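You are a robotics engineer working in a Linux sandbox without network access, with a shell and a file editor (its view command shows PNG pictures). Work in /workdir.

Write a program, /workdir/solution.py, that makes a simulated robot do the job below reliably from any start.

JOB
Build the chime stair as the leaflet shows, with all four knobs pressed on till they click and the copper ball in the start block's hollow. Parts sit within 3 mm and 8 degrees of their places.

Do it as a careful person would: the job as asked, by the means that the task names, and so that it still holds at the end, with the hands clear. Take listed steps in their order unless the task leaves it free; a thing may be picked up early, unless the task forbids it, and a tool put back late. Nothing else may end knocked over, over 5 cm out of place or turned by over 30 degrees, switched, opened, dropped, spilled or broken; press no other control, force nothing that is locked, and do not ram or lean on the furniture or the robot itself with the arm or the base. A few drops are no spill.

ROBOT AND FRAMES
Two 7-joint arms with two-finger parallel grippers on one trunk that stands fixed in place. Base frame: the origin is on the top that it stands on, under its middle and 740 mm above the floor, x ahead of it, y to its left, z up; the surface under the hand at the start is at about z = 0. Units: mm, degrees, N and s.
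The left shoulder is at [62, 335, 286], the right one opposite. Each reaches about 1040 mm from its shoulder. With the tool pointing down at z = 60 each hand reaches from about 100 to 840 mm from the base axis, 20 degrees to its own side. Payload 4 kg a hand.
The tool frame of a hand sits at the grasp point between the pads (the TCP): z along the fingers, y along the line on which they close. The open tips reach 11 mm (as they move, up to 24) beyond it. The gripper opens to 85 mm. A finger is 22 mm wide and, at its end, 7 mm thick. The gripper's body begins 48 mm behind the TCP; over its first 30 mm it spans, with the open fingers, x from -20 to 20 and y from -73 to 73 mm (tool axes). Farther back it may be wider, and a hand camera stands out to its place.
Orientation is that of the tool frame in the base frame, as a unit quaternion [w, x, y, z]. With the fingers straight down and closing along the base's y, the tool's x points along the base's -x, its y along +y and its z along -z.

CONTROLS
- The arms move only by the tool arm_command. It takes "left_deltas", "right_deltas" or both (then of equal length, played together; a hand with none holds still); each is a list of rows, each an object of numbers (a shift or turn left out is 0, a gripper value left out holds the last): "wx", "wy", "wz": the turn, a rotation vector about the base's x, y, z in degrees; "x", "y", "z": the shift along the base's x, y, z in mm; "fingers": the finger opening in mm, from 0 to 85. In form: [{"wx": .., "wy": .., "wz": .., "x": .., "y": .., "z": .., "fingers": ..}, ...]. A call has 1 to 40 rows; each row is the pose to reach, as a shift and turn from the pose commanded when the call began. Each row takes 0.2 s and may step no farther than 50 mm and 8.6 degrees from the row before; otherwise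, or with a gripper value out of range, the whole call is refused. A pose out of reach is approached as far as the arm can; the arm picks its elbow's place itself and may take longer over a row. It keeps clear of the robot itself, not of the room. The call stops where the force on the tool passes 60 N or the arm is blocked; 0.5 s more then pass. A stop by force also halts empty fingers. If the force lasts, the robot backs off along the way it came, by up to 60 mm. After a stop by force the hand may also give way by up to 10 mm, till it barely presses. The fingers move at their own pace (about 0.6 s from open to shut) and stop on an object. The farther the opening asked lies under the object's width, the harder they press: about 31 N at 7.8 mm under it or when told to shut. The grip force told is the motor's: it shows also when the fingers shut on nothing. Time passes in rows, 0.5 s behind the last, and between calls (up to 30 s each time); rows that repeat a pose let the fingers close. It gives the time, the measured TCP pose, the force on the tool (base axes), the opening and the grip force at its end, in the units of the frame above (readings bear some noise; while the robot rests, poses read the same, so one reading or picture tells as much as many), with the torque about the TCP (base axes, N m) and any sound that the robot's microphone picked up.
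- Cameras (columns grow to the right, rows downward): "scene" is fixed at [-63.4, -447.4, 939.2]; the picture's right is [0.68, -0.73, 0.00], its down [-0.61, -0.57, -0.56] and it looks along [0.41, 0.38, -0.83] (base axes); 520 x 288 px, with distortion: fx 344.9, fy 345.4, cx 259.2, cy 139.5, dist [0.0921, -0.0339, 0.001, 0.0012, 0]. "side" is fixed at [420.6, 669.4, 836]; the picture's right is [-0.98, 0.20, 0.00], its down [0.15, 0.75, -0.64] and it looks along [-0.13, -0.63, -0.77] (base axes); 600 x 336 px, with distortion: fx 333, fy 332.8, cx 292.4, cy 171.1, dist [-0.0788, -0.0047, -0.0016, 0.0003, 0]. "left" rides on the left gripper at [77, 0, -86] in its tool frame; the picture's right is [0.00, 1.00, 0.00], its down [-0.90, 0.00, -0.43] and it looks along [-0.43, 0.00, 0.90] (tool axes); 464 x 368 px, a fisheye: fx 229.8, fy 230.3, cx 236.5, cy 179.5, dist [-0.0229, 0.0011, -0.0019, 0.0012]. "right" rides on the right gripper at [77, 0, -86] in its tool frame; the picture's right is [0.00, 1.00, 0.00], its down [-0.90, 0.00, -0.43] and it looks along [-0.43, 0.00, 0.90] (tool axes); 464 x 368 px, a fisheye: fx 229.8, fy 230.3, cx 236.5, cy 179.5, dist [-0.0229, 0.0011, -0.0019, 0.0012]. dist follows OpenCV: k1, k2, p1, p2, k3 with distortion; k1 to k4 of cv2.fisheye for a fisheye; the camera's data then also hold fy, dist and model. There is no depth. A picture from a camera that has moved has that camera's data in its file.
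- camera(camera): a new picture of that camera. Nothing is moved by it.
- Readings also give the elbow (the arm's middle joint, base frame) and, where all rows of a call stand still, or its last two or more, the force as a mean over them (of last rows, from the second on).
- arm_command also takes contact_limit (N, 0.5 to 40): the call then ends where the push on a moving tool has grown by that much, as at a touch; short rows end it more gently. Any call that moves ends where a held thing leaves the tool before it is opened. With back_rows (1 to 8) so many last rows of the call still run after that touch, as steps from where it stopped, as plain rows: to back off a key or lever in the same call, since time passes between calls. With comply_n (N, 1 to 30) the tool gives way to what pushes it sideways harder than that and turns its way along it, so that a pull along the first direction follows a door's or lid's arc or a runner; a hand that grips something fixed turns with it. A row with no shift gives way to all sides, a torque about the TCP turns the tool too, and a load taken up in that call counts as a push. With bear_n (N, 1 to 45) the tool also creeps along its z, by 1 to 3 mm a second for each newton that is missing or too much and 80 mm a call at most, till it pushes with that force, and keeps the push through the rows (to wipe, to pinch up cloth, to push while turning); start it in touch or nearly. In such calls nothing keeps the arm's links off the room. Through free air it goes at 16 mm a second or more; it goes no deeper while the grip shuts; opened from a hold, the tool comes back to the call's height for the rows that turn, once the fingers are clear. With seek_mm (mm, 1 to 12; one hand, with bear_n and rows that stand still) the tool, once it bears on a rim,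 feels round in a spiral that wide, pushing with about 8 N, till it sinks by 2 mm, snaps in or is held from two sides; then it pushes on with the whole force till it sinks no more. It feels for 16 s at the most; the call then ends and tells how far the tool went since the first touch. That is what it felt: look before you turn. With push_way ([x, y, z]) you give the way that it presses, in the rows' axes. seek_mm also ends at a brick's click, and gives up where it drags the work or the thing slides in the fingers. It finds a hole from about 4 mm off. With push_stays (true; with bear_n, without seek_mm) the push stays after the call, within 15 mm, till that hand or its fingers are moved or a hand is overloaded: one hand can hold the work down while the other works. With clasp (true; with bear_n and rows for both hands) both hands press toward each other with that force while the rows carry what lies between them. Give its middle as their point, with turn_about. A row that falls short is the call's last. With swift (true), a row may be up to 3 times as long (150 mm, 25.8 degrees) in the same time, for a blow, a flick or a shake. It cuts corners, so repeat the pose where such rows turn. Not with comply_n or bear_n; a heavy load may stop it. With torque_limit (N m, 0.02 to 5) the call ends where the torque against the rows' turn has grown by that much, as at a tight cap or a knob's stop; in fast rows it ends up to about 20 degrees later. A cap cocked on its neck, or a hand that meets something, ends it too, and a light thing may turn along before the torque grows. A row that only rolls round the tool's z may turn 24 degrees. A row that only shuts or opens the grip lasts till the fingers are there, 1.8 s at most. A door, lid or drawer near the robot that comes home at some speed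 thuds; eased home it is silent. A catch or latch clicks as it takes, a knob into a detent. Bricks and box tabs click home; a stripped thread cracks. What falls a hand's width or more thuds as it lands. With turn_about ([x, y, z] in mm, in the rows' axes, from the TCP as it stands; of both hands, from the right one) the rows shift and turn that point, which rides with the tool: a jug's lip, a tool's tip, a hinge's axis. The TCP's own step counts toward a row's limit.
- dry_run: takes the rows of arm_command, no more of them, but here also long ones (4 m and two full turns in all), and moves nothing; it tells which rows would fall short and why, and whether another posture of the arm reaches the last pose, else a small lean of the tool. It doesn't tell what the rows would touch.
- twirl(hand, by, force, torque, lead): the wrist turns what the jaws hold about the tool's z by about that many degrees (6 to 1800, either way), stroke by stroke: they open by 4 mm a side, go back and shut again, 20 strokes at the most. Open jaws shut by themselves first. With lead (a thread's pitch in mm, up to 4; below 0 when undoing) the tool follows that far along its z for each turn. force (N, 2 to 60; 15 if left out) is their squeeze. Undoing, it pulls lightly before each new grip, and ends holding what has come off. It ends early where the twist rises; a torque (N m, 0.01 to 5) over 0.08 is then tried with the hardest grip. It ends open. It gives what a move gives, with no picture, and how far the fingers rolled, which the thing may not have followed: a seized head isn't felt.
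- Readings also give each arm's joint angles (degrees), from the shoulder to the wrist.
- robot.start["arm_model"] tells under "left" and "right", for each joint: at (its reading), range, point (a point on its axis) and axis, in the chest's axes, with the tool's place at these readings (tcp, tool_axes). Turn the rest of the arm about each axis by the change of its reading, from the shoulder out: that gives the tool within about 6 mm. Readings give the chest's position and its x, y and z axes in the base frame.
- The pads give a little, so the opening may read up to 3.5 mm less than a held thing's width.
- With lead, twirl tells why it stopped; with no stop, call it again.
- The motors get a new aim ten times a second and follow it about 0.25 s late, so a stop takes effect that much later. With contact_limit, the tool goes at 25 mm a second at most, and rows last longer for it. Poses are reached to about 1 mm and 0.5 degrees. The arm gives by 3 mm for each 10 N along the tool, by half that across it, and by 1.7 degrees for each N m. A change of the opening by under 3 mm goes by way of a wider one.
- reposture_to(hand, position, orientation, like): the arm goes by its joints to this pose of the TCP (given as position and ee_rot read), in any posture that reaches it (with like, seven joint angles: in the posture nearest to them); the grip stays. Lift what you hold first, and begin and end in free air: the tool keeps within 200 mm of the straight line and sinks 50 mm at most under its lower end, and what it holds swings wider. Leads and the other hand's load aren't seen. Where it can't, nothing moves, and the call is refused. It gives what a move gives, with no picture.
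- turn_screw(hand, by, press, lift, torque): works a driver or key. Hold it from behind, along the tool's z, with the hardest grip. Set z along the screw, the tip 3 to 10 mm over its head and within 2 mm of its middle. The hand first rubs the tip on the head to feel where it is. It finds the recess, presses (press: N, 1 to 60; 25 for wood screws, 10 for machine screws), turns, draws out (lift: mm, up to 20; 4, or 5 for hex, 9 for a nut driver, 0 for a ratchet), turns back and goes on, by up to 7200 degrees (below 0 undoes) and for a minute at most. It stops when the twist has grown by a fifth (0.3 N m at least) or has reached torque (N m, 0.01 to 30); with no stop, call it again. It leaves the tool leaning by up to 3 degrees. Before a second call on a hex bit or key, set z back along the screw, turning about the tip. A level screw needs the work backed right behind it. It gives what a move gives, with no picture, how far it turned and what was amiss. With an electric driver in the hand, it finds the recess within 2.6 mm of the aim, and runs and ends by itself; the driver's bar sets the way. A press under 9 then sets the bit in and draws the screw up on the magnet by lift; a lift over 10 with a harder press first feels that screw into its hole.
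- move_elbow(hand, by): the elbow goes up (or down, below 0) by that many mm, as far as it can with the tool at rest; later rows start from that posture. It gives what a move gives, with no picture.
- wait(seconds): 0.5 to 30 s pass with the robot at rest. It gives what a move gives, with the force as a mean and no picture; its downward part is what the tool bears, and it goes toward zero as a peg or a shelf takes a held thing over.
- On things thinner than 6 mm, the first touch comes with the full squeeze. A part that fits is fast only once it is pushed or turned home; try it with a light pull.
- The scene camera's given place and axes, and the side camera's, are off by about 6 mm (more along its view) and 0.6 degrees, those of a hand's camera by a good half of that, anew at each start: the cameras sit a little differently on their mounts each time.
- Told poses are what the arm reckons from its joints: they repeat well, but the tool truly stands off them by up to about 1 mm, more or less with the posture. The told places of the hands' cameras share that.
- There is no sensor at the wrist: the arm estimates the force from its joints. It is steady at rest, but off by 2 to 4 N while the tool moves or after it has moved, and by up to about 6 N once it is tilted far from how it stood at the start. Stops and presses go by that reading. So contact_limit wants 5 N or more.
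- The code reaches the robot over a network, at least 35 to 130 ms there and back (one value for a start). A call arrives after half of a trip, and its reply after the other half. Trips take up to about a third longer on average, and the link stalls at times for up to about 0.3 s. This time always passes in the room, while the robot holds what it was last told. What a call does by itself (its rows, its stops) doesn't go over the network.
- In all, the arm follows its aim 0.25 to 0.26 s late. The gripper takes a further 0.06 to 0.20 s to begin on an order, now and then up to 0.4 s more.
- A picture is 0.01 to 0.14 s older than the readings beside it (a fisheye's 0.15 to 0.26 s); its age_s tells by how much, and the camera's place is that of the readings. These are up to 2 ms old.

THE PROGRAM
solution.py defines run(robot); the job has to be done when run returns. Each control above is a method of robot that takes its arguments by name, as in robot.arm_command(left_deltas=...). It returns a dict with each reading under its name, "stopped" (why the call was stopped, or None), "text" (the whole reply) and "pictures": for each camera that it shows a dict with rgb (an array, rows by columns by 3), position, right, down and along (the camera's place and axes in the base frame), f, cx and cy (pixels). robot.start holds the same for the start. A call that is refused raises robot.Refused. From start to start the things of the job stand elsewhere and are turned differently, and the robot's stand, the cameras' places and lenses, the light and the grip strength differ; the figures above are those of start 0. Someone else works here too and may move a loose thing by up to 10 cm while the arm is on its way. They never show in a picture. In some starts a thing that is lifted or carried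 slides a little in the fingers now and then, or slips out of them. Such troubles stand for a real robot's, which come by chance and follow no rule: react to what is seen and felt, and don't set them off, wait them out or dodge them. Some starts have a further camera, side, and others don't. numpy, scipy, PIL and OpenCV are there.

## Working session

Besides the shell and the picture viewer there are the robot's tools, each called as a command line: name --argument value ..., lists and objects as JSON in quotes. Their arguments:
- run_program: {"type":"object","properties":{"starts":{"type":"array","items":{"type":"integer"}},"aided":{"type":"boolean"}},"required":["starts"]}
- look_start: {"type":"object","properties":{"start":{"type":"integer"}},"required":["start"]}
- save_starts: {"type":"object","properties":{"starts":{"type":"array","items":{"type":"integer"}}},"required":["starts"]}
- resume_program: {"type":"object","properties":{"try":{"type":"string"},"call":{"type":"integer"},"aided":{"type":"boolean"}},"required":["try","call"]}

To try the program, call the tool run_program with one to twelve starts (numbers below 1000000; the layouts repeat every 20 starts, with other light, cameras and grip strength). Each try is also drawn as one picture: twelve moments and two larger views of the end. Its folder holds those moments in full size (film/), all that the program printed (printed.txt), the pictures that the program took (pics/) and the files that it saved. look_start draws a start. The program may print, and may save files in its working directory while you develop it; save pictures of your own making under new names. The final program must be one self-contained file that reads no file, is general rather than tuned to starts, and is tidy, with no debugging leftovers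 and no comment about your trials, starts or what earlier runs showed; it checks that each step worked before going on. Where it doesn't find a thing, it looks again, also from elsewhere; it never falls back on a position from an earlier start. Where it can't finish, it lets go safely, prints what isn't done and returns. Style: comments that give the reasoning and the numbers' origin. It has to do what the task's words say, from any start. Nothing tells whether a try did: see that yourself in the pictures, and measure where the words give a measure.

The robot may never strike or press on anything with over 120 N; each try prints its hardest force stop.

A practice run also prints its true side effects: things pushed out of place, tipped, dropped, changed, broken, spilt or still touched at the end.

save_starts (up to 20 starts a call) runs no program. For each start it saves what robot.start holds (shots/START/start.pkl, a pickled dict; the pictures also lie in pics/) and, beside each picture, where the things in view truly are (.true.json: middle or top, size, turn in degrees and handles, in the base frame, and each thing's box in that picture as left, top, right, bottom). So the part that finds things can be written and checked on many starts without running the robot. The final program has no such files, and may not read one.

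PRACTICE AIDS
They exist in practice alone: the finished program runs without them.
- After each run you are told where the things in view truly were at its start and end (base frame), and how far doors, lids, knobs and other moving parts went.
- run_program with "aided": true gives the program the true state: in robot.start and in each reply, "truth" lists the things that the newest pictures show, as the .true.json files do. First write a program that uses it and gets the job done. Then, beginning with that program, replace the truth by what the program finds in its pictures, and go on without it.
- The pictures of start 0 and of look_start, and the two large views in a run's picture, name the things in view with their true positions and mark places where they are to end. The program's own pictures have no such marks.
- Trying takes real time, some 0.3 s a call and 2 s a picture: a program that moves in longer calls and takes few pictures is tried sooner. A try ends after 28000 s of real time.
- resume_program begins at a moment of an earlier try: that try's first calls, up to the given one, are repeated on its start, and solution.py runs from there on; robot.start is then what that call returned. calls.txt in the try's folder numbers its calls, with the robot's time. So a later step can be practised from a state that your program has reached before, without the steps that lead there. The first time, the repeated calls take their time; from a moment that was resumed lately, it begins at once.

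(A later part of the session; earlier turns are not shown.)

run_program --starts '[20,21,22,23,24,25,26,27,28,29,30,31]'

```text
start 20: the program ran to its end; ended at 1366 s after 641 calls; force stops 0; side effects: none; picture: runs/011_start20/film.png
truly, at the start (base frame, mm): chime stair base middle [325.0, -7.0, 11.0], turned -85.0 degrees; stepped stringer middle [410.0, 298.0, 42.0], turned -91.0 degrees; stepped stringer middle [464.0, 297.0, 42.0], turned -91.0 degrees; start block middle [484.0, -80.0, 53.0], turned 5.0 degrees; end box middle [187.0, -172.0, 25.0], turned -176.0 degrees; red chime bar middle [288.0, 274.0, 16.0], turned -91.0 degrees; orange chime bar middle [290.0, 424.0, 16.0], turned -91.0 degrees; yellow chime bar middle [287.0, 174.0, 16.0], turned -91.0 degrees; green chime bar middle [289.0, 374.0, 16.0], turned -91.0 degrees; blue chime bar middle [287.0, 224.0, 16.0], turned -91.0 degrees; purple chime bar middle [289.0, 324.0, 16.0], turned -91.0 degrees; copper ball middle [389.0, -242.0, 10.0], turned 158.0 degrees; sloping fence middle [427.0, -310.0, 46.0], turned -90.0 degrees; sloping fence middle [481.0, -310.0, 46.0], turned -90.0 degrees; push-on knob middle [134.0, -411.0, 7.0], turned -176.0 degrees; push-on knob middle [465.0, 58.0, 7.0], turned -57.0 degrees
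truly, at the end (base frame, mm): chime stair base middle [325.0, -7.0, 11.0], turned -85.0 degrees; stepped stringer middle [290.0, -10.0, 54.0], turned -80.0 degrees; stepped stringer middle [360.0, -4.0, 54.0], turned -90.0 degrees; start block middle [316.0, 99.0, 69.0], turned -85.0 degrees; end box middle [334.0, -112.0, 41.0], turned -85.0 degrees; red chime bar middle [320.0, 60.0, 85.0], turned -85.0 degrees; orange chime bar middle [322.0, 32.0, 77.0], turned -85.0 degrees; yellow chime bar middle [324.0, 6.0, 69.0], turned -85.0 degrees; green chime bar middle [326.0, -21.0, 61.0], turned -86.0 degrees; blue chime bar middle [328.0, -47.0, 53.0], turned -85.0 degrees; purple chime bar middle [331.0, -75.0, 45.0], turned -85.0 degrees; copper ball middle [316.0, 111.0, 98.0], turned 57.0 degrees; sloping fence middle [340.0, -5.0, 80.0], turned -85.0 degrees; sloping fence middle [309.0, -7.0, 80.0], turned -85.0 degrees; push-on knob middle [349.0, -103.0, 65.0], turned 162.0 degrees; push-on knob middle [301.0, 90.0, 122.0], turned -42.0 degrees
The ball: the grip missed.
The ball: it is not where it was.
The ball: it is not where it was.
The ball: the ball was not found.
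The chime stair is built.

start 21: the program ran to its end; ended at 1046 s after 558 calls; force stops 0; side effects: none; picture: runs/011_start21/film.png
truly, at the start (base frame, mm): chime stair base middle [326.0, -7.0, 11.0], turned -91.0 degrees; stepped stringer middle [411.0, 315.0, 42.0], turned -92.0 degrees; stepped stringer middle [465.0, 314.0, 42.0], turned -92.0 degrees; start block middle [332.0, -405.0, 57.0], turned 12.0 degrees; end box middle [163.0, -326.0, 25.0], turned 138.0 degrees; red chime bar middle [288.0, 294.0, 16.0], turned -92.0 degrees; orange chime bar middle [292.0, 443.0, 16.0], turned -92.0 degrees; yellow chime bar middle [286.0, 194.0, 16.0], turned -92.0 degrees; green chime bar middle [291.0, 393.0, 16.0], turned -92.0 degrees; blue chime bar middle [287.0, 244.0, 16.0], turned -92.0 degrees; purple chime bar middle [290.0, 343.0, 16.0], turned -92.0 degrees; copper ball middle [339.0, -190.0, 10.0], turned -85.0 degrees; sloping fence middle [427.0, -310.0, 46.0], turned -90.0 degrees; sloping fence middle [481.0, -310.0, 46.0], turned -90.0 degrees; push-on knob middle [523.0, -274.0, 7.0], turned 166.0 degrees; push-on knob middle [430.0, -10.0, 7.0], turned 165.0 degrees
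truly, at the end (base frame, mm): chime stair base middle [326.0, -7.0, 11.0], turned -91.0 degrees; stepped stringer middle [291.0, -7.0, 54.0], turned -86.0 degrees; stepped stringer middle [362.0, -7.0, 54.0], turned -96.0 degrees; start block middle [328.0, 99.0, 69.0], turned -91.0 degrees; end box middle [325.0, -113.0, 41.0], turned -91.0 degrees; red chime bar middle [328.0, 61.0, 85.0], turned -90.0 degrees; orange chime bar middle [327.0, 33.0, 77.0], turned -90.0 degrees; yellow chime bar middle [327.0, 7.0, 69.0], turned -91.0 degrees; green chime bar middle [326.0, -20.0, 61.0], turned -90.0 degrees; blue chime bar middle [327.0, -48.0, 53.0], turned -90.0 degrees; purple chime bar middle [326.0, -75.0, 45.0], turned -90.0 degrees; copper ball middle [328.0, 112.0, 98.0], turned -105.0 degrees; sloping fence middle [310.0, -6.0, 80.0], turned -91.0 degrees; sloping fence middle [342.0, -6.0, 80.0], turned -91.0 degrees; push-on knob middle [341.0, -105.0, 65.0], turned 125.0 degrees; push-on knob middle [311.0, 92.0, 122.0], turned -155.0 degrees
The chime stair is built.

start 22: the program ran to its end; ended at 1045 s after 542 calls; force stops 0; side effects: none; picture: runs/011_start22/film.png
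truly, at the start (base frame, mm): chime stair base middle [241.0, 13.0, 11.0], turned -179.0 degrees; stepped stringer middle [409.0, 282.0, 42.0], turned -88.0 degrees; stepped stringer middle [463.0, 285.0, 42.0], turned -88.0 degrees; start block middle [330.0, -304.0, 57.0], turned 87.0 degrees; end box middle [179.0, -347.0, 25.0], turned 71.0 degrees; red chime bar middle [288.0, 253.0, 16.0], turned -88.0 degrees; orange chime bar middle [282.0, 402.0, 16.0], turned -88.0 degrees; yellow chime bar middle [292.0, 153.0, 16.0], turned -88.0 degrees; green chime bar middle [284.0, 352.0, 16.0], turned -88.0 degrees; blue chime bar middle [290.0, 203.0, 16.0], turned -88.0 degrees; purple chime bar middle [286.0, 302.0, 16.0], turned -88.0 degrees; copper ball middle [353.0, -399.0, 10.0], turned 82.0 degrees; sloping fence middle [427.0, -310.0, 46.0], turned -90.0 degrees; sloping fence middle [481.0, -310.0, 46.0], turned -90.0 degrees; push-on knob middle [226.0, -257.0, 11.0], turned -13.0 degrees; push-on knob middle [302.0, -362.0, 11.0], turned -130.0 degrees
truly, at the end (base frame, mm): chime stair base middle [241.0, 13.0, 11.0], turned -179.0 degrees; stepped stringer middle [241.0, 48.0, 54.0], turned -174.0 degrees; stepped stringer middle [241.0, -23.0, 54.0], turned 176.0 degrees; start block middle [347.0, 14.0, 69.0], turned -179.0 degrees; end box middle [135.0, 11.0, 41.0], turned -180.0 degrees; red chime bar middle [308.0, 12.0, 85.0], turned -180.0 degrees; orange chime bar middle [282.0, 12.0, 77.0], turned -179.0 degrees; yellow chime bar middle [255.0, 12.0, 69.0], turned -180.0 degrees; green chime bar middle [227.0, 12.0, 61.0], turned -179.0 degrees; blue chime bar middle [200.0, 13.0, 53.0], turned -179.0 degrees; purple chime bar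 middle [173.0, 12.0, 45.0], turned -179.0 degrees; copper ball middle [360.0, 14.0, 98.0], turned 121.0 degrees; sloping fence middle [241.0, -3.0, 80.0], turned -179.0 degrees; sloping fence middle [241.0, 28.0, 80.0], turned -179.0 degrees; push-on knob middle [143.0, 27.0, 65.0], turned 68.0 degrees; push-on knob middle [339.0, -2.0, 122.0], turned -71.0 degrees
The chime stair is built.

start 23: the program ran to its end; ended at 1510 s after 616 calls; force stops 0; side effects: none; picture: runs/011_start23/film.png
truly, at the start (base frame, mm): chime stair base middle [238.0, 30.0, 11.0], turned 178.0 degrees; stepped stringer middle [401.0, 309.0, 42.0], turned -85.0 degrees; stepped stringer middle [455.0, 314.0, 42.0], turned -85.0 degrees; start block middle [460.0, -18.0, 53.0], turned -97.0 degrees; end box middle [274.0, -497.0, 25.0], turned -130.0 degrees; red chime bar middle [282.0, 274.0, 16.0], turned -85.0 degrees; orange chime bar middle [269.0, 423.0, 16.0], turned -85.0 degrees; yellow chime bar middle [291.0, 174.0, 16.0], turned -85.0 degrees; green chime bar middle [274.0, 374.0, 16.0], turned -85.0 degrees; blue chime bar middle [286.0, 224.0, 16.0], turned -85.0 degrees; purple chime bar middle [278.0, 324.0, 16.0], turned -85.0 degrees; copper ball middle [340.0, -378.0, 10.0], turned -81.0 degrees; sloping fence middle [427.0, -310.0, 46.0], turned -90.0 degrees; sloping fence middle [481.0, -310.0, 46.0], turned -90.0 degrees; push-on knob middle [421.0, 82.0, 7.0], turned -6.0 degrees; push-on knob middle [175.0, -360.0, 7.0], turned 82.0 degrees
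truly, at the end (base frame, mm): chime stair base middle [238.0, 30.0, 11.0], turned 178.0 degrees; stepped stringer middle [240.0, 66.0, 54.0], turned -177.0 degrees; stepped stringer middle [237.0, -5.0, 54.0], turned 173.0 degrees; start block middle [485.0, 62.0, 22.0], turned -99.0 degrees; end box middle [274.0, -497.0, 25.0], turned -130.0 degrees; red chime bar middle [306.0, 27.0, 85.0], turned 178.0 degrees; orange chime bar middle [279.0, 28.0, 77.0], turned 178.0 degrees; yellow chime bar middle [252.0, 30.0, 69.0], turned 178.0 degrees; green chime bar middle [224.0, 30.0, 61.0], turned 178.0 degrees; blue chime bar middle [198.0, 33.0, 53.0], turned 178.0 degrees; purple chime bar middle [171.0, 33.0, 45.0], turned 178.0 degrees; copper ball middle [340.0, -378.0, 10.0], turned -81.0 degrees; sloping fence middle [427.0, -310.0, 46.0], turned -90.0 degrees; sloping fence middle [481.0, -310.0, 46.0], turned -90.0 degrees; push-on knob middle [421.0, 82.0, 7.0], turned -6.0 degrees; push-on knob middle [175.0, -360.0, 7.0], turned 82.0 degrees
The orange bar: it slipped out of the fingers.
The start block: it slipped out of the fingers.
The start block: it is not where it was.
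The start block: the start block was not found.
The start block: it is not where it was.
The start block: the start block was not found.
The start block: it is not where it was.
The start block: the start block was not found.
The start block: the start block was not found.
Stopping: the start block could not be built in.
Not built in: start block, end box, ball, fence, fence, knob, knob, knob, knob

start 24: the program ran to its end; ended at 712 s after 351 calls; force stops 0; side effects: none; picture: runs/011_start24/film.png
truly, at the start (base frame, mm): chime stair base middle [320.0, -105.0, 11.0], turned -90.0 degrees; stepped stringer middle [403.0, 237.0, 42.0], turned -83.0 degrees; stepped stringer middle [456.0, 244.0, 42.0], turned -83.0 degrees; start block middle [251.0, -461.0, 57.0], turned 59.0 degrees; end box middle [193.0, -209.0, 25.0], turned 3.0 degrees; red chime bar middle [285.0, 198.0, 16.0], turned -83.0 degrees; orange chime bar middle [267.0, 347.0, 16.0], turned -83.0 degrees; yellow chime bar middle [297.0, 99.0, 16.0], turned -83.0 degrees; green chime bar middle [273.0, 297.0, 16.0], turned -83.0 degrees; blue chime bar middle [291.0, 148.0, 16.0], turned -83.0 degrees; purple chime bar middle [279.0, 247.0, 16.0], turned -83.0 degrees; copper ball middle [307.0, -246.0, 6.0], turned 14.0 degrees; sloping fence middle [427.0, -410.0, 46.0], turned -90.0 degrees; sloping fence middle [481.0, -410.0, 46.0], turned -90.0 degrees; push-on knob middle [322.0, -433.0, 11.0], turned 40.0 degrees; push-on knob middle [629.0, -420.0, 7.0], turned 97.0 degrees
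truly, at the end (base frame, mm): chime stair base middle [320.0, -105.0, 11.0], turned -90.0 degrees; stepped stringer middle [285.0, -105.0, 54.0], turned -85.0 degrees; stepped stringer middle [355.0, -105.0, 54.0], turned -95.0 degrees; start block middle [320.0, 1.0, 69.0], turned -90.0 degrees; end box middle [320.0, -211.0, 41.0], turned -90.0 degrees; red chime bar middle [321.0, -38.0, 85.0], turned -90.0 degrees; orange chime bar middle [320.0, -64.0, 77.0], turned -90.0 degrees; yellow chime bar middle [321.0, -91.0, 69.0], turned -90.0 degrees; green chime bar middle [320.0, -119.0, 61.0], turned -90.0 degrees; blue chime bar middle [321.0, -145.0, 53.0], turned -90.0 degrees; purple chime bar middle [321.0, -173.0, 45.0], turned -90.0 degrees; copper ball middle [307.0, -246.0, 6.0], turned 14.0 degrees; sloping fence middle [427.0, -410.0, 46.0], turned -90.0 degrees; sloping fence middle [481.0, -410.0, 46.0], turned -90.0 degrees; push-on knob middle [322.0, -433.0, 11.0], turned 40.0 degrees; push-on knob middle [629.0, -420.0, 7.0], turned 97.0 degrees
The ball: it is not where it was.
The ball: the hand has no room for it.
The ball: the hand has no room for it.
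The ball: the hand has no room for it.
The ball: the hand has no room for it.
The ball: the hand has no room for it.
The ball: the hand has no room for it.
The ball: the hand has no room for it.
Stopping: the ball could not be built in.
Not built in: ball, fence, fence, knob, knob, knob, knob

start 25: the program ran to its end; ended at 1012 s after 546 calls; force stops 0; side effects: none; picture: runs/011_start25/film.png
truly, at the start (base frame, mm): chime stair base middle [270.0, -55.0, 11.0], turned -90.0 degrees; stepped stringer middle [358.0, 266.0, 42.0], turned -89.0 degrees; stepped stringer middle [412.0, 267.0, 42.0], turned -89.0 degrees; start block middle [611.0, -319.0, 53.0], turned 160.0 degrees; end box middle [411.0, -13.0, 25.0], turned 147.0 degrees; red chime bar middle [236.0, 239.0, 16.0], turned -89.0 degrees; orange chime bar middle [234.0, 389.0, 16.0], turned -89.0 degrees; yellow chime bar middle [238.0, 139.0, 16.0], turned -89.0 degrees; green chime bar middle [235.0, 339.0, 16.0], turned -89.0 degrees; blue chime bar middle [237.0, 189.0, 16.0], turned -89.0 degrees; purple chime bar middle [235.0, 289.0, 16.0], turned -89.0 degrees; copper ball middle [136.0, -165.0, 6.0], turned 179.0 degrees; sloping fence middle [377.0, -360.0, 46.0], turned -90.0 degrees; sloping fence middle [431.0, -360.0, 46.0], turned -90.0 degrees; push-on knob middle [321.0, -542.0, 7.0], turned 172.0 degrees; push-on knob middle [160.0, -58.0, 7.0], turned 29.0 degrees
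truly, at the end (base frame, mm): chime stair base middle [270.0, -55.0, 11.0], turned -90.0 degrees; stepped stringer middle [235.0, -55.0, 54.0], turned -85.0 degrees; stepped stringer middle [306.0, -54.0, 54.0], turned -95.0 degrees; start block middle [270.0, 51.0, 69.0], turned -90.0 degrees; end box middle [270.0, -161.0, 41.0], turned -90.0 degrees; red chime bar middle [270.0, 13.0, 85.0], turned -89.0 degrees; orange chime bar middle [271.0, -14.0, 77.0], turned -89.0 degrees; yellow chime bar middle [271.0, -41.0, 69.0], turned -89.0 degrees; green chime bar middle [271.0, -68.0, 61.0], turned -89.0 degrees; blue chime bar middle [270.0, -95.0, 53.0], turned -89.0 degrees; purple chime bar middle [270.0, -122.0, 45.0], turned -89.0 degrees; sloping fence middle [255.0, -55.0, 80.0], turned -90.0 degrees; sloping fence middle [403.0, -206.0, 14.0], turned -88.0 degrees; push-on knob middle [321.0, -542.0, 7.0], turned 172.0 degrees; push-on knob middle [160.0, -58.0, 7.0], turned 29.0 degrees; push-on knob middle [536.0, -332.0, 7.0], turned -112.0 degrees
The green bar: the robot refused a move (it found no way there; nothing moved).
The fence: it slipped out of the fingers.
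The fence: it is not where it was.
The fence: it is not where it was.
The fence: it is not where it was.
The fence: the grip missed.
The fence: the grip missed.
The fence: it is not where it was.
The fence: it is not where it was.
Stopping: the fence could not be built in.
Not built in: fence, knob, knob, knob, knob

start 26: the program ran to its end; ended at 1218 s after 560 calls; force stops 0; side effects: none; picture: runs/011_start26/film.png
truly, at the start (base frame, mm): chime stair base middle [349.0, -55.0, 11.0], turned -86.0 degrees; stepped stringer middle [363.0, 282.0, 42.0], turned -88.0 degrees; stepped stringer middle [417.0, 283.0, 42.0], turned -88.0 degrees; start block middle [142.0, 42.0, 53.0], turned -109.0 degrees; end box middle [536.0, -329.0, 25.0], turned -62.0 degrees; red chime bar middle [241.0, 254.0, 16.0], turned -88.0 degrees; orange chime bar middle [237.0, 404.0, 16.0], turned -88.0 degrees; yellow chime bar middle [244.0, 154.0, 16.0], turned -88.0 degrees; green chime bar middle [239.0, 354.0, 16.0], turned -88.0 degrees; blue chime bar middle [243.0, 204.0, 16.0], turned -88.0 degrees; purple chime bar middle [240.0, 304.0, 16.0], turned -88.0 degrees; copper ball middle [195.0, -349.0, 10.0], turned -84.0 degrees; sloping fence middle [377.0, -360.0, 46.0], turned -90.0 degrees; sloping fence middle [431.0, -360.0, 46.0], turned -90.0 degrees; push-on knob middle [226.0, -494.0, 11.0], turned -22.0 degrees; push-on knob middle [342.0, -295.0, 11.0], turned 16.0 degrees
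truly, at the end (base frame, mm): chime stair base middle [349.0, -55.0, 11.0], turned -86.0 degrees; stepped stringer middle [314.0, -57.0, 54.0], turned -82.0 degrees; stepped stringer middle [384.0, -53.0, 54.0], turned -91.0 degrees; start block middle [342.0, 51.0, 69.0], turned -86.0 degrees; end box middle [356.0, -160.0, 41.0], turned -86.0 degrees; red chime bar middle [345.0, 12.0, 85.0], turned -87.0 degrees; orange chime bar middle [347.0, -15.0, 77.0], turned -87.0 degrees; yellow chime bar middle [349.0, -42.0, 69.0], turned -87.0 degrees; green chime bar middle [351.0, -68.0, 61.0], turned -87.0 degrees; blue chime bar middle [352.0, -96.0, 53.0], turned -87.0 degrees; purple chime bar middle [354.0, -122.0, 45.0], turned -87.0 degrees; sloping fence middle [365.0, -53.0, 80.0], turned -86.0 degrees; sloping fence middle [333.0, -55.0, 80.0], turned -86.0 degrees; push-on knob middle [226.0, -494.0, 11.0], turned -22.0 degrees; push-on knob middle [342.0, -295.0, 11.0], turned 16.0 degrees; push-on knob middle [344.0, -366.0, 11.0], turned -77.0 degrees
The knob: it slipped out of the fingers.
The knob: the knob was not found.
The knob: the hand has no room for it.
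The knob: the hand has no room for it.
The knob: the hand has no room for it.
The knob: the hand has no room for it.
The knob: the hand has no room for it.
The knob: the hand has no room for it.
Stopping: the knob could not be built in.
Not built in: knob, knob, knob, knob

start 27: the program ran to its end; ended at 959 s after 530 calls; force stops 0; side effects: none; picture: runs/011_start27/film.png
truly, at the start (base frame, mm): chime stair base middle [345.0, -26.0, 11.0], turned 177.0 degrees; stepped stringer middle [427.0, 250.0, 42.0], turned -90.0 degrees; stepped stringer middle [481.0, 250.0, 42.0], turned -90.0 degrees; start block middle [393.0, -163.0, 53.0], turned 162.0 degrees; end box middle [163.0, -324.0, 25.0], turned -67.0 degrees; red chime bar middle [305.0, 225.0, 16.0], turned -90.0 degrees; orange chime bar middle [305.0, 375.0, 16.0], turned -90.0 degrees; yellow chime bar middle [305.0, 125.0, 16.0], turned -90.0 degrees; green chime bar middle [305.0, 325.0, 16.0], turned -90.0 degrees; blue chime bar middle [305.0, 175.0, 16.0], turned -90.0 degrees; purple chime bar middle [305.0, 275.0, 16.0], turned -90.0 degrees; copper ball middle [150.0, -513.0, 6.0], turned -153.0 degrees; sloping fence middle [427.0, -360.0, 46.0], turned -90.0 degrees; sloping fence middle [481.0, -360.0, 46.0], turned -90.0 degrees; push-on knob middle [453.0, -166.0, 7.0], turned 84.0 degrees; push-on knob middle [326.0, -409.0, 11.0], turned 93.0 degrees
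truly, at the end (base frame, mm): chime stair base middle [345.0, -26.0, 11.0], turned 177.0 degrees; stepped stringer middle [343.0, -61.0, 54.0], turned 172.0 degrees; stepped stringer middle [346.0, 9.0, 54.0], turned -178.0 degrees; start block middle [451.0, -31.0, 69.0], turned 177.0 degrees; end box middle [239.0, -21.0, 41.0], turned 177.0 degrees; red chime bar middle [412.0, -30.0, 85.0], turned 178.0 degrees; orange chime bar middle [385.0, -28.0, 77.0], turned 178.0 degrees; yellow chime bar middle [358.0, -27.0, 69.0], turned 177.0 degrees; green chime bar middle [331.0, -25.0, 61.0], turned 177.0 degrees; blue chime bar middle [304.0, -25.0, 53.0], turned 178.0 degrees; purple chime bar middle [277.0, -23.0, 45.0], turned 178.0 degrees; sloping fence middle [346.0, -10.0, 80.0], turned 177.0 degrees; sloping fence middle [345.0, -42.0, 80.0], turned 177.0 degrees; push-on knob middle [442.0, -46.0, 122.0], turned 124.0 degrees; fence parts tray middle [365.0, -360.0, 37.0], turned -90.0 degrees; chime bar tray middle [365.0, 250.0, 7.0], turned -90.0 degrees
The chime stair is built.

start 28: the program ran to its end; ended at 687 s after 293 calls; force stops 0; side effects: none; picture: runs/011_start28/film.png
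truly, at the start (base frame, mm): chime stair base middle [219.0, 93.0, 11.0], turned -4.0 degrees; stepped stringer middle [359.0, 372.0, 42.0], turned -86.0 degrees; stepped stringer middle [413.0, 377.0, 42.0], turned -86.0 degrees; start block middle [303.0, -255.0, 57.0], turned 129.0 degrees; end box middle [190.0, -261.0, 29.0], turned -80.0 degrees; red chime bar middle [240.0, 338.0, 16.0], turned -86.0 degrees; orange chime bar middle [228.0, 488.0, 16.0], turned -86.0 degrees; yellow chime bar middle [247.0, 238.0, 16.0], turned -86.0 degrees; green chime bar middle [232.0, 438.0, 16.0], turned -86.0 degrees; blue chime bar middle [243.0, 288.0, 16.0], turned -86.0 degrees; purple chime bar middle [236.0, 388.0, 16.0], turned -86.0 degrees; copper ball middle [112.0, -187.0, 6.0], turned 40.0 degrees; sloping fence middle [365.0, -288.0, 46.0], turned -89.0 degrees; sloping fence middle [419.0, -287.0, 46.0], turned -89.0 degrees; push-on knob middle [395.0, -65.0, 7.0], turned 144.0 degrees; push-on knob middle [208.0, -360.0, 11.0], turned -57.0 degrees
truly, at the end (base frame, mm): chime stair base middle [219.0, 93.0, 11.0], turned -4.0 degrees; stepped stringer middle [221.0, 129.0, 54.0], turned -9.0 degrees; stepped stringer middle [217.0, 58.0, 54.0], turned 1.0 degrees; start block middle [303.0, -255.0, 57.0], turned 129.0 degrees; end box middle [190.0, -261.0, 29.0], turned -80.0 degrees; red chime bar middle [239.0, 338.0, 16.0], turned -85.0 degrees; orange chime bar middle [228.0, 487.0, 16.0], turned -85.0 degrees; yellow chime bar middle [247.0, 238.0, 16.0], turned -85.0 degrees; green chime bar middle [232.0, 438.0, 16.0], turned -85.0 degrees; blue chime bar middle [243.0, 288.0, 16.0], turned -85.0 degrees; purple chime bar middle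 [226.0, 382.0, 24.0], turned -12.0 degrees; copper ball middle [112.0, -187.0, 6.0], turned 40.0 degrees; sloping fence middle [365.0, -288.0, 46.0], turned -89.0 degrees; sloping fence middle [419.0, -287.0, 46.0], turned -89.0 degrees; push-on knob middle [395.0, -65.0, 7.0], turned 144.0 degrees; push-on knob middle [208.0, -360.0, 11.0], turned -57.0 degrees
The purple bar: it slipped out of the fingers.
The purple bar: it is not where it was.
The purple bar: it is not where it was.
The purple bar: it is not where it was.
The purple bar: it is not where it was.
The purple bar: it is not where it was.
The purple bar: the purple bar was not found.
The purple bar: it is not where it was.
Stopping: the purple bar could not be built in.
Not built in: purple bar, blue bar, green bar, yellow bar, orange bar, red bar, start block, end box, ball, fence, fence, knob, knob, knob, knob

start 29: the program ran to its end; ended at 974 s after 530 calls; force stops 0; side effects: none; picture: runs/011_start29/film.png
truly, at the start (base frame, mm): chime stair base middle [228.0, 101.0, 11.0], turned 150.0 degrees; stepped stringer middle [421.0, 403.0, 42.0], turned -90.0 degrees; stepped stringer middle [475.0, 403.0, 42.0], turned -90.0 degrees; start block middle [283.0, -233.0, 57.0], turned 107.0 degrees; end box middle [468.0, -17.0, 25.0], turned -112.0 degrees; red chime bar middle [299.0, 378.0, 16.0], turned -90.0 degrees; orange chime bar middle [298.0, 528.0, 16.0], turned -90.0 degrees; yellow chime bar middle [299.0, 278.0, 16.0], turned -90.0 degrees; green chime bar middle [298.0, 478.0, 16.0], turned -90.0 degrees; blue chime bar middle [299.0, 328.0, 16.0], turned -90.0 degrees; purple chime bar middle [299.0, 428.0, 16.0], turned -90.0 degrees;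 copper ball middle [183.0, -77.0, 6.0], turned -5.0 degrees; sloping fence middle [427.0, -210.0, 46.0], turned -90.0 degrees; sloping fence middle [481.0, -210.0, 46.0], turned -90.0 degrees; push-on knob middle [385.0, -198.0, 11.0], turned -60.0 degrees; push-on knob middle [480.0, 149.0, 7.0], turned -48.0 degrees
truly, at the end (base frame, mm): chime stair base middle [228.0, 101.0, 11.0], turned 150.0 degrees; stepped stringer middle [246.0, 132.0, 54.0], turned 154.0 degrees; stepped stringer middle [210.0, 71.0, 54.0], turned 145.0 degrees; start block middle [320.0, 48.0, 69.0], turned 150.0 degrees; end box middle [136.0, 155.0, 41.0], turned 150.0 degrees; red chime bar middle [286.0, 67.0, 85.0], turned 150.0 degrees; orange chime bar middle [263.0, 80.0, 77.0], turned 150.0 degrees; yellow chime bar middle [240.0, 95.0, 69.0], turned 149.0 degrees; green chime bar middle [217.0, 108.0, 61.0], turned 150.0 degrees; blue chime bar middle [194.0, 122.0, 53.0], turned 150.0 degrees; purple chime bar middle [169.0, 136.0, 45.0], turned 150.0 degrees; copper ball middle [331.0, 42.0, 98.0], turned 44.0 degrees; sloping fence middle [220.0, 88.0, 80.0], turned 150.0 degrees; sloping fence middle [237.0, 115.0, 80.0], turned 150.0 degrees; push-on knob middle [151.0, 165.0, 65.0], turned 81.0 degrees; push-on knob middle [321.0, 66.0, 122.0], turned -68.0 degrees
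The chime stair is built.

start 30: the program ran to its end; ended at 1874 s after 640 calls; force stops 0; side effects: none; picture: runs/011_start30/film.png
truly, at the start (base frame, mm): chime stair base middle [330.0, 197.0, 11.0], turned -94.0 degrees; stepped stringer middle [400.0, 537.0, 42.0], turned -82.0 degrees; stepped stringer middle [454.0, 544.0, 42.0], turned -82.0 degrees; start block middle [179.0, 31.0, 53.0], turned 176.0 degrees; end box middle [135.0, -241.0, 25.0], turned 49.0 degrees; red chime bar middle [283.0, 496.0, 16.0], turned -82.0 degrees; orange chime bar middle [263.0, 645.0, 16.0], turned -82.0 degrees; yellow chime bar middle [296.0, 397.0, 16.0], turned -82.0 degrees; green chime bar middle [269.0, 595.0, 16.0], turned -82.0 degrees; blue chime bar middle [289.0, 447.0, 16.0], turned -82.0 degrees; purple chime bar middle [276.0, 546.0, 16.0], turned -82.0 degrees; copper ball middle [212.0, 101.0, 6.0], turned 130.0 degrees; sloping fence middle [427.0, -110.0, 46.0], turned -90.0 degrees; sloping fence middle [481.0, -110.0, 46.0], turned -90.0 degrees; push-on knob middle [332.0, -243.0, 11.0], turned 3.0 degrees; push-on knob middle [490.0, 157.0, 7.0], turned 23.0 degrees
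truly, at the end (base frame, mm): chime stair base middle [330.0, 197.0, 11.0], turned -94.0 degrees; stepped stringer middle [295.0, 199.0, 54.0], turned -89.0 degrees; stepped stringer middle [366.0, 195.0, 54.0], turned -99.0 degrees; start block middle [261.0, 34.0, 32.0], turned 102.0 degrees; end box middle [135.0, -241.0, 25.0], turned 49.0 degrees; red chime bar middle [335.0, 264.0, 85.0], turned -93.0 degrees; orange chime bar middle [333.0, 238.0, 77.0], turned -93.0 degrees; yellow chime bar middle [331.0, 210.0, 69.0], turned -94.0 degrees; green chime bar middle [330.0, 184.0, 61.0], turned -94.0 degrees; blue chime bar middle [328.0, 157.0, 53.0], turned -93.0 degrees; purple chime bar middle [326.0, 130.0, 45.0], turned -93.0 degrees; sloping fence middle [427.0, -110.0, 46.0], turned -90.0 degrees; sloping fence middle [481.0, -110.0, 46.0], turned -90.0 degrees; push-on knob middle [332.0, -243.0, 11.0], turned 3.0 degrees; push-on knob middle [177.0, 99.0, 7.0], turned -103.0 degrees; push-on knob middle [299.0, -332.0, 7.0], turned 62.0 degrees
The start block: it slipped out of the fingers.
The start block: the start block was not found.
The start block: the start block was not found.
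The start block: it is not where it was.
The start block: the start block was not found.
The start block: the start block was not found.
The start block: the start block was not found.
The start block: the start block was not found.
Stopping: the start block could not be built in.
Not built in: start block, end box, ball, fence, fence, knob, knob, knob, knob

start 31: the program ran to its end; ended at 1047 s after 543 calls; force stops 0; side effects: none; picture: runs/011_start31/film.png
truly, at the start (base frame, mm): chime stair base middle [330.0, 191.0, 11.0], turned 180.0 degrees; stepped stringer middle [416.0, 516.0, 42.0], turned -93.0 degrees; stepped stringer middle [470.0, 514.0, 42.0], turned -93.0 degrees; start block middle [296.0, -133.0, 57.0], turned -13.0 degrees; end box middle [147.0, -224.0, 25.0], turned 52.0 degrees; red chime bar middle [293.0, 497.0, 16.0], turned -93.0 degrees; orange chime bar middle [299.0, 646.0, 16.0], turned -93.0 degrees; yellow chime bar middle [288.0, 397.0, 16.0], turned -93.0 degrees; green chime bar middle [297.0, 597.0, 16.0], turned -93.0 degrees; blue chime bar middle [290.0, 447.0, 16.0], turned -93.0 degrees; purple chime bar middle [295.0, 547.0, 16.0], turned -93.0 degrees; copper ball middle [335.0, 9.0, 10.0], turned -169.0 degrees; sloping fence middle [427.0, -110.0, 46.0], turned -90.0 degrees; sloping fence middle [481.0, -110.0, 46.0], turned -90.0 degrees; push-on knob middle [390.0, -25.0, 11.0], turned -105.0 degrees; push-on knob middle [178.0, -94.0, 7.0], turned -179.0 degrees
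truly, at the end (base frame, mm): chime stair base middle [330.0, 191.0, 11.0], turned 180.0 degrees; stepped stringer middle [330.0, 156.0, 54.0], turned 175.0 degrees; stepped stringer middle [331.0, 226.0, 54.0], turned -176.0 degrees; start block middle [436.0, 190.0, 69.0], turned 180.0 degrees; end box middle [225.0, 192.0, 41.0], turned 180.0 degrees; red chime bar middle [397.0, 190.0, 85.0], turned 179.0 degrees; orange chime bar middle [371.0, 190.0, 77.0], turned 179.0 degrees; yellow chime bar middle [344.0, 190.0, 69.0], turned 180.0 degrees; green chime bar middle [317.0, 191.0, 61.0], turned 179.0 degrees; blue chime bar middle [290.0, 191.0, 53.0], turned 179.0 degrees; purple chime bar middle [263.0, 192.0, 45.0], turned 179.0 degrees; sloping fence middle [331.0, 207.0, 80.0], turned 180.0 degrees; sloping fence middle [331.0, 175.0, 80.0], turned 179.0 degrees; push-on knob middle [232.0, 176.0, 65.0], turned -60.0 degrees; push-on knob middle [233.0, 208.0, 65.0], turned -80.0 degrees; chime bar tray middle [354.0, 519.0, 7.0], turned -93.0 degrees
The end box: it is not where it was.
The chime stair is built.
```

```bash
cd /workdir; python3 dev/brief.py -q 011 | cut -c1-260
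```

```text
011_start20  cal0.99 cal0.99
   2 purple L s.83 s.87 w.78/.78<SLID 0.7,0.1,2.1 r-1.3> w.75/.76 D-0.4 F-0.6 w.8/i.83
   3 blue R s.88 s.8 w.77/.7<SLID -0.9,0.0,1.8 r-1.5> w.76/.76 D-0.1 F-0.2 w.74/i.86
   4 green L s.83 s.88 w.72/.69<SLID 0.7,0.0,3.4 r-1.4> w.68/.77 D-0.9 F-0.3 w.73/i.86
   6 orange L s.86 s.88 w.72/.68<SLID -0.5,-0.1,3.9 r1.0> w.75/.77 D-0.7 F-0.1 w.74/i.83
   10 ball L s.75 s.71 !ball the grip missed! R s.75 s.0 !ball it is not where it was! R s.59 s.11 !ball it is not where it was! !ball the ball was not found! R s.72 s.62 w.7/.58 w.6/.47 D0.1 w.7/i.72
   15 knob R s.66 s.66 w.75/.25<SLID -0.4,-0.1,-1.6 r-0.0> w.66/.29 <snap> D0.2
   16 knob R(detour) s.73 s.73 R s.73 s.73 w.68/.5 w.68/.5 <snap> D-0.8 w.69/i.59 END 1366/2145
011_start21  cal0.99 cal0.99
   3 blue R s.85 s.82 w.75/.7<SLID -1.4,0.1,4.2 r-1.2> w.75/.8 D7.0 w.74/.78 D0.0 F-0.2 w.75/i.86
   7 red L s.87 s.87 w.76/.65<SLID -0.9,-0.1,4.4 r-1.0> w.8/.72 D0.3 F-0.5 w.79/i.78
   9 end R(detour) s.75 s.64 R s.71 s.7 w.58/.56<SLID 0.1,0.0,4.8 r1.7> w.78/.61 D1.3 w.75/i.65
   10 ball R s.75 s.72 w.68/.36<SLID -0.4,-0.1,1.8 r-0.0> w.62/.5 D0.8 w.65/i.66
   14 knob R s.73 s.73 w.67/.43 w.69/.43 D5.6 w.59/.48<SLID -0.2,-0.1,-1.6 r-0.0> D0.3 w.52/.48 D-0.0 <snap>
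   16 knob R s.64 s.55 w.6/.5 w.61/.46 <snap> D-0.7 w.63/i.5 END 1046/1940
011_start22  cal0.99 cal0.99
   3 blue R s.88 s.82 w.73/.64 w.71/.74 D4.4 w.71/.78 D-0.1 F-0.1 w.74/i.87
   5 yellow L s.89 s.87 w.69/.8<SLID 0.1,0.2,2.3 r0.4> w.63/.82 D-0.9 F-0.5 w.66/i.87
   8 start R s.71 s.7 w.77/.73<SLID 0.2,0.2,4.3 r-0.3> w.73/.74 D1.2 w.59/i.66
   9 end R(detour) s.75 s.74 R s.73 s.73 w.75/.72 w.59/.63 D0.4 w.62/i.69
   10 ball R s.72 s.75 w.68/.56<SLID -0.3,0.2,-2.9 r-0.0> w.66/.56 D-0.3 w.7/i.75
   14 knob R s.73 s.73 w.75/.25 w.75/.35<SLID -0.1,0.1,-1.6 r-0.0> <snap> D1.1
   15 knob L s.68 s.67 w.72/.38<SLID -0.6,-0.1,5.3 r-0.0> w.64/.4 D-0.6 <snap>
   16 knob L s.73 s.7 w.65/.33 w.6/.29<SLID -0.5,-0.1,2.0 r-0.0> <snap> D-1.3 w.69/i.66 END 1045/1905
011_start23  cal0.98 cal0.98
   0 string L s.78 s.81 w.94/.52<SLID -0.2,-0.1,11.7 r-0.3> w.9/.84 D0.3 w.91/i.77
   2 purple L s.83 s.87 w.69/.75<SLID 0.7,-0.1,3.0 r-1.7> w.66/.82 D-0.1 F-0.4 w.7/i.86
   3 blue R s.88 s.81 w.7/.71<SLID -1.1,0.1,2.3 r-1.1> w.7/.8 D-0.2 F-0.7 w.71/i.85
   6 orange L s.85 s.83 <LEFT TOOL> <thud | stopped> ! it slipped out of the fingers! L s.74 s.61 w.66/.59<SLID 0.1,0.4,4.6 r-2.6> w.7/.83<SLID 0.6,-0.4,1.7 r-2.4> D0.2 F-0.3 w.67/i.86
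   8 start R s.79 s.8 <thud> ! it slipped out of the fingers! L s.14 !t block it is not where it was! ! the start block was not found! L s.18 !t block it is not where it was! ! the start block was not found! L s.12 !t block it is not where it was! ! the start 
011_start24  cal0.99 cal0.99
   2 purple R s.88 s.82 w.76/.74 w.76/.71<SLID -1.4,-0.1,1.7 r-0.6> D-0.1 F-0.5 w.75/i.84
   7 red R s.9 s.89 w.83/.63<SLID -0.1,-0.2,2.2 r-2.1> w.84/.7 D-0.1 F-0.6 w.81/i.88
   10 ball L s.0 !ball it is not where it was! !ll the hand has no room for it! !ll the hand has no room for it! !ll the hand has no room for it! !ll the hand has no room for it! !ll the hand has no room for it! !ll the hand has no room for it! !ll the hand ha
011_start25  cal0.99 cal0.99
   2 purple R s.86 s.79 w.79/.67 w.76/.72<SLID -0.3,-0.1,2.3 r-1.4> D-0.5 F-0.5 w.78/i.82
   3 blue R s.88 s.81 w.74/.64<SLID -1.4,-0.2,1.6 r-1.3> w.74/.73 D3.1 w.61/.74<SLID 0.5,-0.0,-0.6 r-2.2> D2.5 w.72/.76 D0.5 F-0.3 w.77/i.86
   4 green R !d no way there; nothing moved)! L s.83 s.83 w.74/.68 w.74/.78 D0.1 F0.1 w.74/i.8
   6 orange L s.85 s.85 w.71/.62<SLID -1.4,-0.1,2.8 r-1.2> w.73/.79 D8.2 w.75/.76 D-0.9 F-0.1 w.74/i.88
   7 red R s.9 s.89 w.81/.66<SLID 0.4,-0.4,1.4 r-2.3> w.82/.77 D-0.2 F-0.6 w.8/i.88
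   8 start R(detour) s.76 s.71 R s.75 s.66 w.75/.67 w.7/.7 D1.4 w.66/i.68
   12 fence R s.88 s.85 <LEFT TOOL> ! it slipped out of the fingers! R s.5 !fence it is not where it was! R s.62 s.48 !fence it is not where it was! R s.53 s.43 !fence it is not where it was! L s.71 s.59 !fence the grip missed! L s.76 s.72 !fence the grip miss
011_start26  cal0.99 cal0.99
   2 purple R s.88 s.79 w.76/.72 w.74/.72 D5.4 w.7/.74 D-0.2 F-0.1 w.78/i.85
   3 blue R s.87 s.82 w.75/.72<SLID -1.4,0.0,2.2 r-1.4> w.72/.78 D-0.4 F-0.2 w.77/i.86
   8 start R s.77 s.68 w.71/.68 w.8/.7 D6.2 w.77/.69 D6.6 w.63/.71 D0.9 w.63/i.74
   10 ball R s.75 s.66 w.71/.37<SLID -0.5,-0.1,-2.3 r-0.0> w.63/.56 D-0.1 w.71/i.69
   13 knob L s.73 s.73 <LEFT TOOL> <thud | stopped> ! it slipped out of the fingers! !knob the knob was not found! !ob the hand has no room for it! !ob the hand has no room for it! !ob the hand has no room for it! !ob the hand has no room for it! !ob the hand 
011_start27  cal0.99 cal0.99
   9 end R(detour) s.73 s.7 R s.63 s.62 w.66/.62 w.76/.66 D1.2 w.75/i.77
   16 knob R s.73 s.73 w.68/.42 w.66/.46 <snap> D-0.2 w.65/i.72 END 959/1775
011_start28  cal0.99 cal0.99
   2 purple L s.83 s.88 <LEFT TOOL> ! it slipped out of the fingers! L s.12 !ple bar it is not where it was! L s.33 !ple bar it is not where it was! L(detour) s.09 !ple bar it is not where it was! L(detour) s.3 !ple bar it is not where it was! L s.33 !ple bar 
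011_start29  cal0.99 cal0.99
   16 knob R s.73 s.73 w.67/.44 w.65/.44 <snap> D-0.8 w.71/i.75 END 974/1771
011_start30  cal0.98 cal0.99
   2 purple L s.88 s.79 w.75/.73 w.74/.78<SLID -0.9,-0.1,1.5 r-1.3> D4.2 w.74/.77 D2.5 F-0.4 w.77/i.85
   7 red L s.86 s.85 w.75/.69<SLID -1.2,0.0,1.6 r-0.3> w.81/.68 D4.5 w.8/.66 D4.5 w.82/.68 D-0.0 F-0.3 w.78/i.84
   8 start L s.59 s.63 <LEFT TOOL> ! it slipped out of the fingers! ! the start block was not found! ! the start block was not found! L s.19 !t block it is not where it was! ! the start block was not found! ! the start block was not found! ! the start block wa
011_start31  cal0.99 cal0.99
   9 end L(detour) s.75 s.04 !end box it is not where it was! L(detour) s.7 s.67 R s.8 s.72 w.71/.62 w.79/.64 D1.6 w.7/i.63
   16 knob L s.73 s.73 w.72/.52 w.72/.48 <snap> D-0.9 w.69/i.69 END 1047/1830
```

```bash
cd /workdir && for r in 23 25 26 28 30; do echo "== $r"; grep -B14 "TROUBLE.*slipped" runs/011_start$r/log.txt | grep -v "view\|^--" | sed 's/  */ /g; s/q \[[^]]*\]//; s/the commanded pose.*//' | cut -c1-170 | awk '/^cmd|^swing|#|TROUBLE/' ; done
```

```text
== 23
cmd 2 [ 0.24 -0.13 -4.24 -0.22 -0.08 0.08] None {}
 #220 t427/1027 l [274.9 424. 58.9] F [ 0.7 -0.5 -0.3] gap 34.8  
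cmd 8 [ 0.04 -0.03 -20.74 -0.27 -0.32 0.13] None {'contact_limit': 10}
 #221 t430/1029 l [274.6 423.6 38.1] F [1. 0.8 0.5] gap 34.8  
cmd 2 [0. 0. 0. 0. 0. 0.] 14 {}
 #222 t432/1031 l [275.2 423.7 38.2] F [0.6 0.7 0.5] gap 22.0  
cmd 5 [ 0. 0. 16. 0. 0. 0.] None {}
 #223 t433/1032 l [275.1 423.7 54.7] F [ 1. 0.4 -1.4] gap 22.0  
cmd 6 [ 0. 0. 111.4 0. 0. 0. ] None {}
 #224 t435/1035 l [275.3 423.2 165.9] F [ 0.2 -0.4 -1.7] gap 22.0  
swing [279. 23. 166.] -92 [ 61. 28. 0. 100. 8. 65. 27.]
 #225 t438/1037 l [355.9 207.4 167.9] F [ 0.2 1.2 -0.4] gap 13.7  STOP stopped (left hand): the held thing left the tool; 
 #226 t439/1038 l [356. 208.3 167.9] F [ 0.7 0.2 -0.1] gap 13.7  
TROUBLE orange bar it slipped out of the fingers
cmd 2 [ 0.18 -0.04 -3.38 0.27 0.21 0.33] None {}
 #310 t567/1196 r [459.9 -17.7 110.2] F [-0.2 0.3 -0.3] gap 62.8  
cmd 13 [ 0.08 -0.04 -34.88 -0.24 -0.42 -0.17] None {'contact_limit': 10}
 #311 t570/1200 r [460.1 -17.5 75.1] F [ 1.3 2.5 -0.4] gap 62.8  
cmd 2 [0. 0. 0. 0. 0. 0.] 42 {}
 #312 t572/1202 r [460. -17.5 75.3] F [ 0.8 1.9 -1.2] gap 50.1  
cmd 5 [ 0. 0. 16. 0. 0. 0.] None {}
 #313 t574/1204 r [459.9 -17.9 91. ] F [ 0.8 0.6 -3.1] gap 50.1  
cmd 6 [ 0. 0. 123.99 0. 0. 0. ] None {}
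 #314 t576/1208 r [460.2 -17.5 215.5] F [ 0.2 0.1 -1.9] gap 39.3  heard: thud
 #315 t577/1209 r [460.2 -17.5 214.8] F [ 0.5 0.2 -1.8] gap 42.0  
TROUBLE start block it slipped out of the fingers
== 25
cmd 2 [ 0.06 -0.32 -3.16 -0.13 -0.1 -0.22] None {}
 #454 t842/1583 r [ 430.3 -345.9 87.6] F [-0.3 -0.3 -0.4] gap 20.6  
cmd 11 [ 0.16 -0.22 -27.26 -0.13 0. 0.31] None {'contact_limit': 10}
 #455 t845/1585 r [ 430.4 -346.2 60.2] F [ 0.4 1. -0.3] gap 20.6  
cmd 2 [0. 0. 0. 0. 0. 0.] 0 {}
 #456 t846/1587 r [ 430.4 -346.2 60.2] F [ 0.4 1. -0.5] gap 8.0  
cmd 5 [ 0. 0. 16. 0. 0. 0.] None {}
 #457 t848/1589 r [ 431.3 -346.2 75.9] F [-0.4 0.3 -2.1] gap 8.0  
cmd 6 [ 0. 0. 114.29 0. 0. 0. ] None {}
 #458 t849/1591 r [ 430.6 -346.4 190. ] F [ 1.2 -0.9 -2.9] gap 8.0  
swing [286. -41. 190.] 90 [ 52. 16. 0. 111. 0. 53. 37.]
 #459 t852/1595 r [332.7 -82.3 190.2] F [-0.3 -1.6 -0.9] gap 0.0  STOP stopped (right hand): the held thing left the tool; 
 #460 t853/1596 r [333.5 -83.2 190. ] F [-0.4 -0.9 -1.1] gap 0.0  
TROUBLE fence it slipped out of the fingers
== 26
cmd 2 [-0.56 0.35 -3.42 -0.19 -0.09 0.33] None {}
 #458 t845/1588 l [ 128.2 -239.1 48. ] F [-0.4 0.3 0. ] gap 27.6  
cmd 8 [ 0.14 -0.65 -20.12 -0.22 -0.14 0.26] None {'contact_limit': 10}
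 #459 t847/1590 l [ 128.8 -239.4 28.5] F [-0.3 0.7 0.3] gap 27.6  
cmd 2 [0. 0. 0. 0. 0. 0.] 7 {}
 #460 t848/1592 l [ 128.5 -239.5 28.5] F [-1. 0.5 1. ] gap 14.9  
cmd 5 [ 0. 0. 16. 0. 0. 0.] None {}
 #461 t850/1594 l [ 128.6 -239.8 44.8] F [ 0.2 0.9 -0.5] gap 14.9  
cmd 6 [ 0. 0. 123.65 0. 0. 0. ] None {}
 #462 t852/1597 l [ 128.4 -239.9 168.1] F [-0.3 1.5 -0.4] gap 14.9  
swing [331. 38. 171.] -40 [46. 31. 0. 93. -2. 71. -5.]
 #463 t854/1601 l [ 177.1 -201.6 164.8] F [ 0.4 0.9 -0.2] gap 7.2  STOP stopped (left hand): the held thing left the tool; 
 #464 t855/1602 l [ 175.1 -202.1 164.8] F [-0.3 0.5 -0.1] gap 7.2  
TROUBLE knob it slipped out of the fingers
== 28
cmd 2 [ 0.19 -0.71 -3.82 0.04 -0.05 -0.15] None {}
 #94 t232/776 l [240.4 387.5 52.6] F [ 0.3 0.7 -0.4] gap 35.2  
cmd 8 [ -0.21 0.79 -20.72 -0. -0.07 -0.05] None {'contact_limit': 10}
 #95 t234/779 l [240.5 389.4 32. ] F [ 0. 0.4 -0.2] gap 35.2  
cmd 2 [-0.21 -0.78 -0.08 0. 0. 0. ] None {}
 #96 t235/780 l [240.1 388.2 32.2] F [0.9 0.3 1.6] gap 35.2  
cmd 2 [0. 0. 0. 0. 0. 0.] 14 {}
 #97 t237/782 l [240.1 388.3 32.2] F [0.4 0.4 1.2] gap 21.9  
cmd 5 [ 0. 0. 16. 0. 0. 0.] None {}
 #98 t239/784 l [240.1 388.3 47.9] F [ 0.4 0.1 -2. ] gap 21.9  
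cmd 6 [ 0. 0. 118.21 0. 0. 0. ] None {}
 #99 t241/786 l [240.3 388. 166.1] F [-1.4 0.7 -0.4] gap 13.9  STOP stopped in row 6 (left hand): the held thing left the tool; 
 #100 t242/787 l [240.2 388. 166. ] F [-1. 0.5 -0.7] gap 13.9  
TROUBLE purple bar it slipped out of the fingers
== 30
cmd 2 [ 0.08 -0.84 -3.2 0.06 0.19 0.59] None {}
 #289 t520/1136 l [178.9 31. 110. ] F [ 0.3 -1.1 -0.4] gap 62.7  
cmd 13 [ -0.22 -0.34 -34.5 -0.4 -0. -0.27] None {'contact_limit': 10}
 #290 t523/1139 l [178.2 30.2 75.7] F [-0.4 0.4 1. ] gap 62.7  
cmd 2 [0. 0. 0. 0. 0. 0.] 42 {}
 #291 t525/1142 l [178.2 29.9 75.9] F [-1.2 0.6 0.6] gap 50.1  
cmd 5 [ 0. 0. 16. 0. 0. 0.] None {}
 #292 t526/1145 l [178.1 30.3 91.9] F [-0.5 -0.8 -1.5] gap 50.1  
cmd 6 [ 0. 0. 123.63 0. 0. 0. ] None {}
 #293 t529/1148 l [178.5 30.8 215.7] F [ 0.4 -0.7 -1.3] gap 42.3  STOP stopped in row 6 (left hand): the held thing left the tool; 
 #294 t530/1149 l [178.5 30.8 215.6] F [ 0.2 -0.6 -1.3] gap 42.3  
TROUBLE start block it slipped out of the fingers
```

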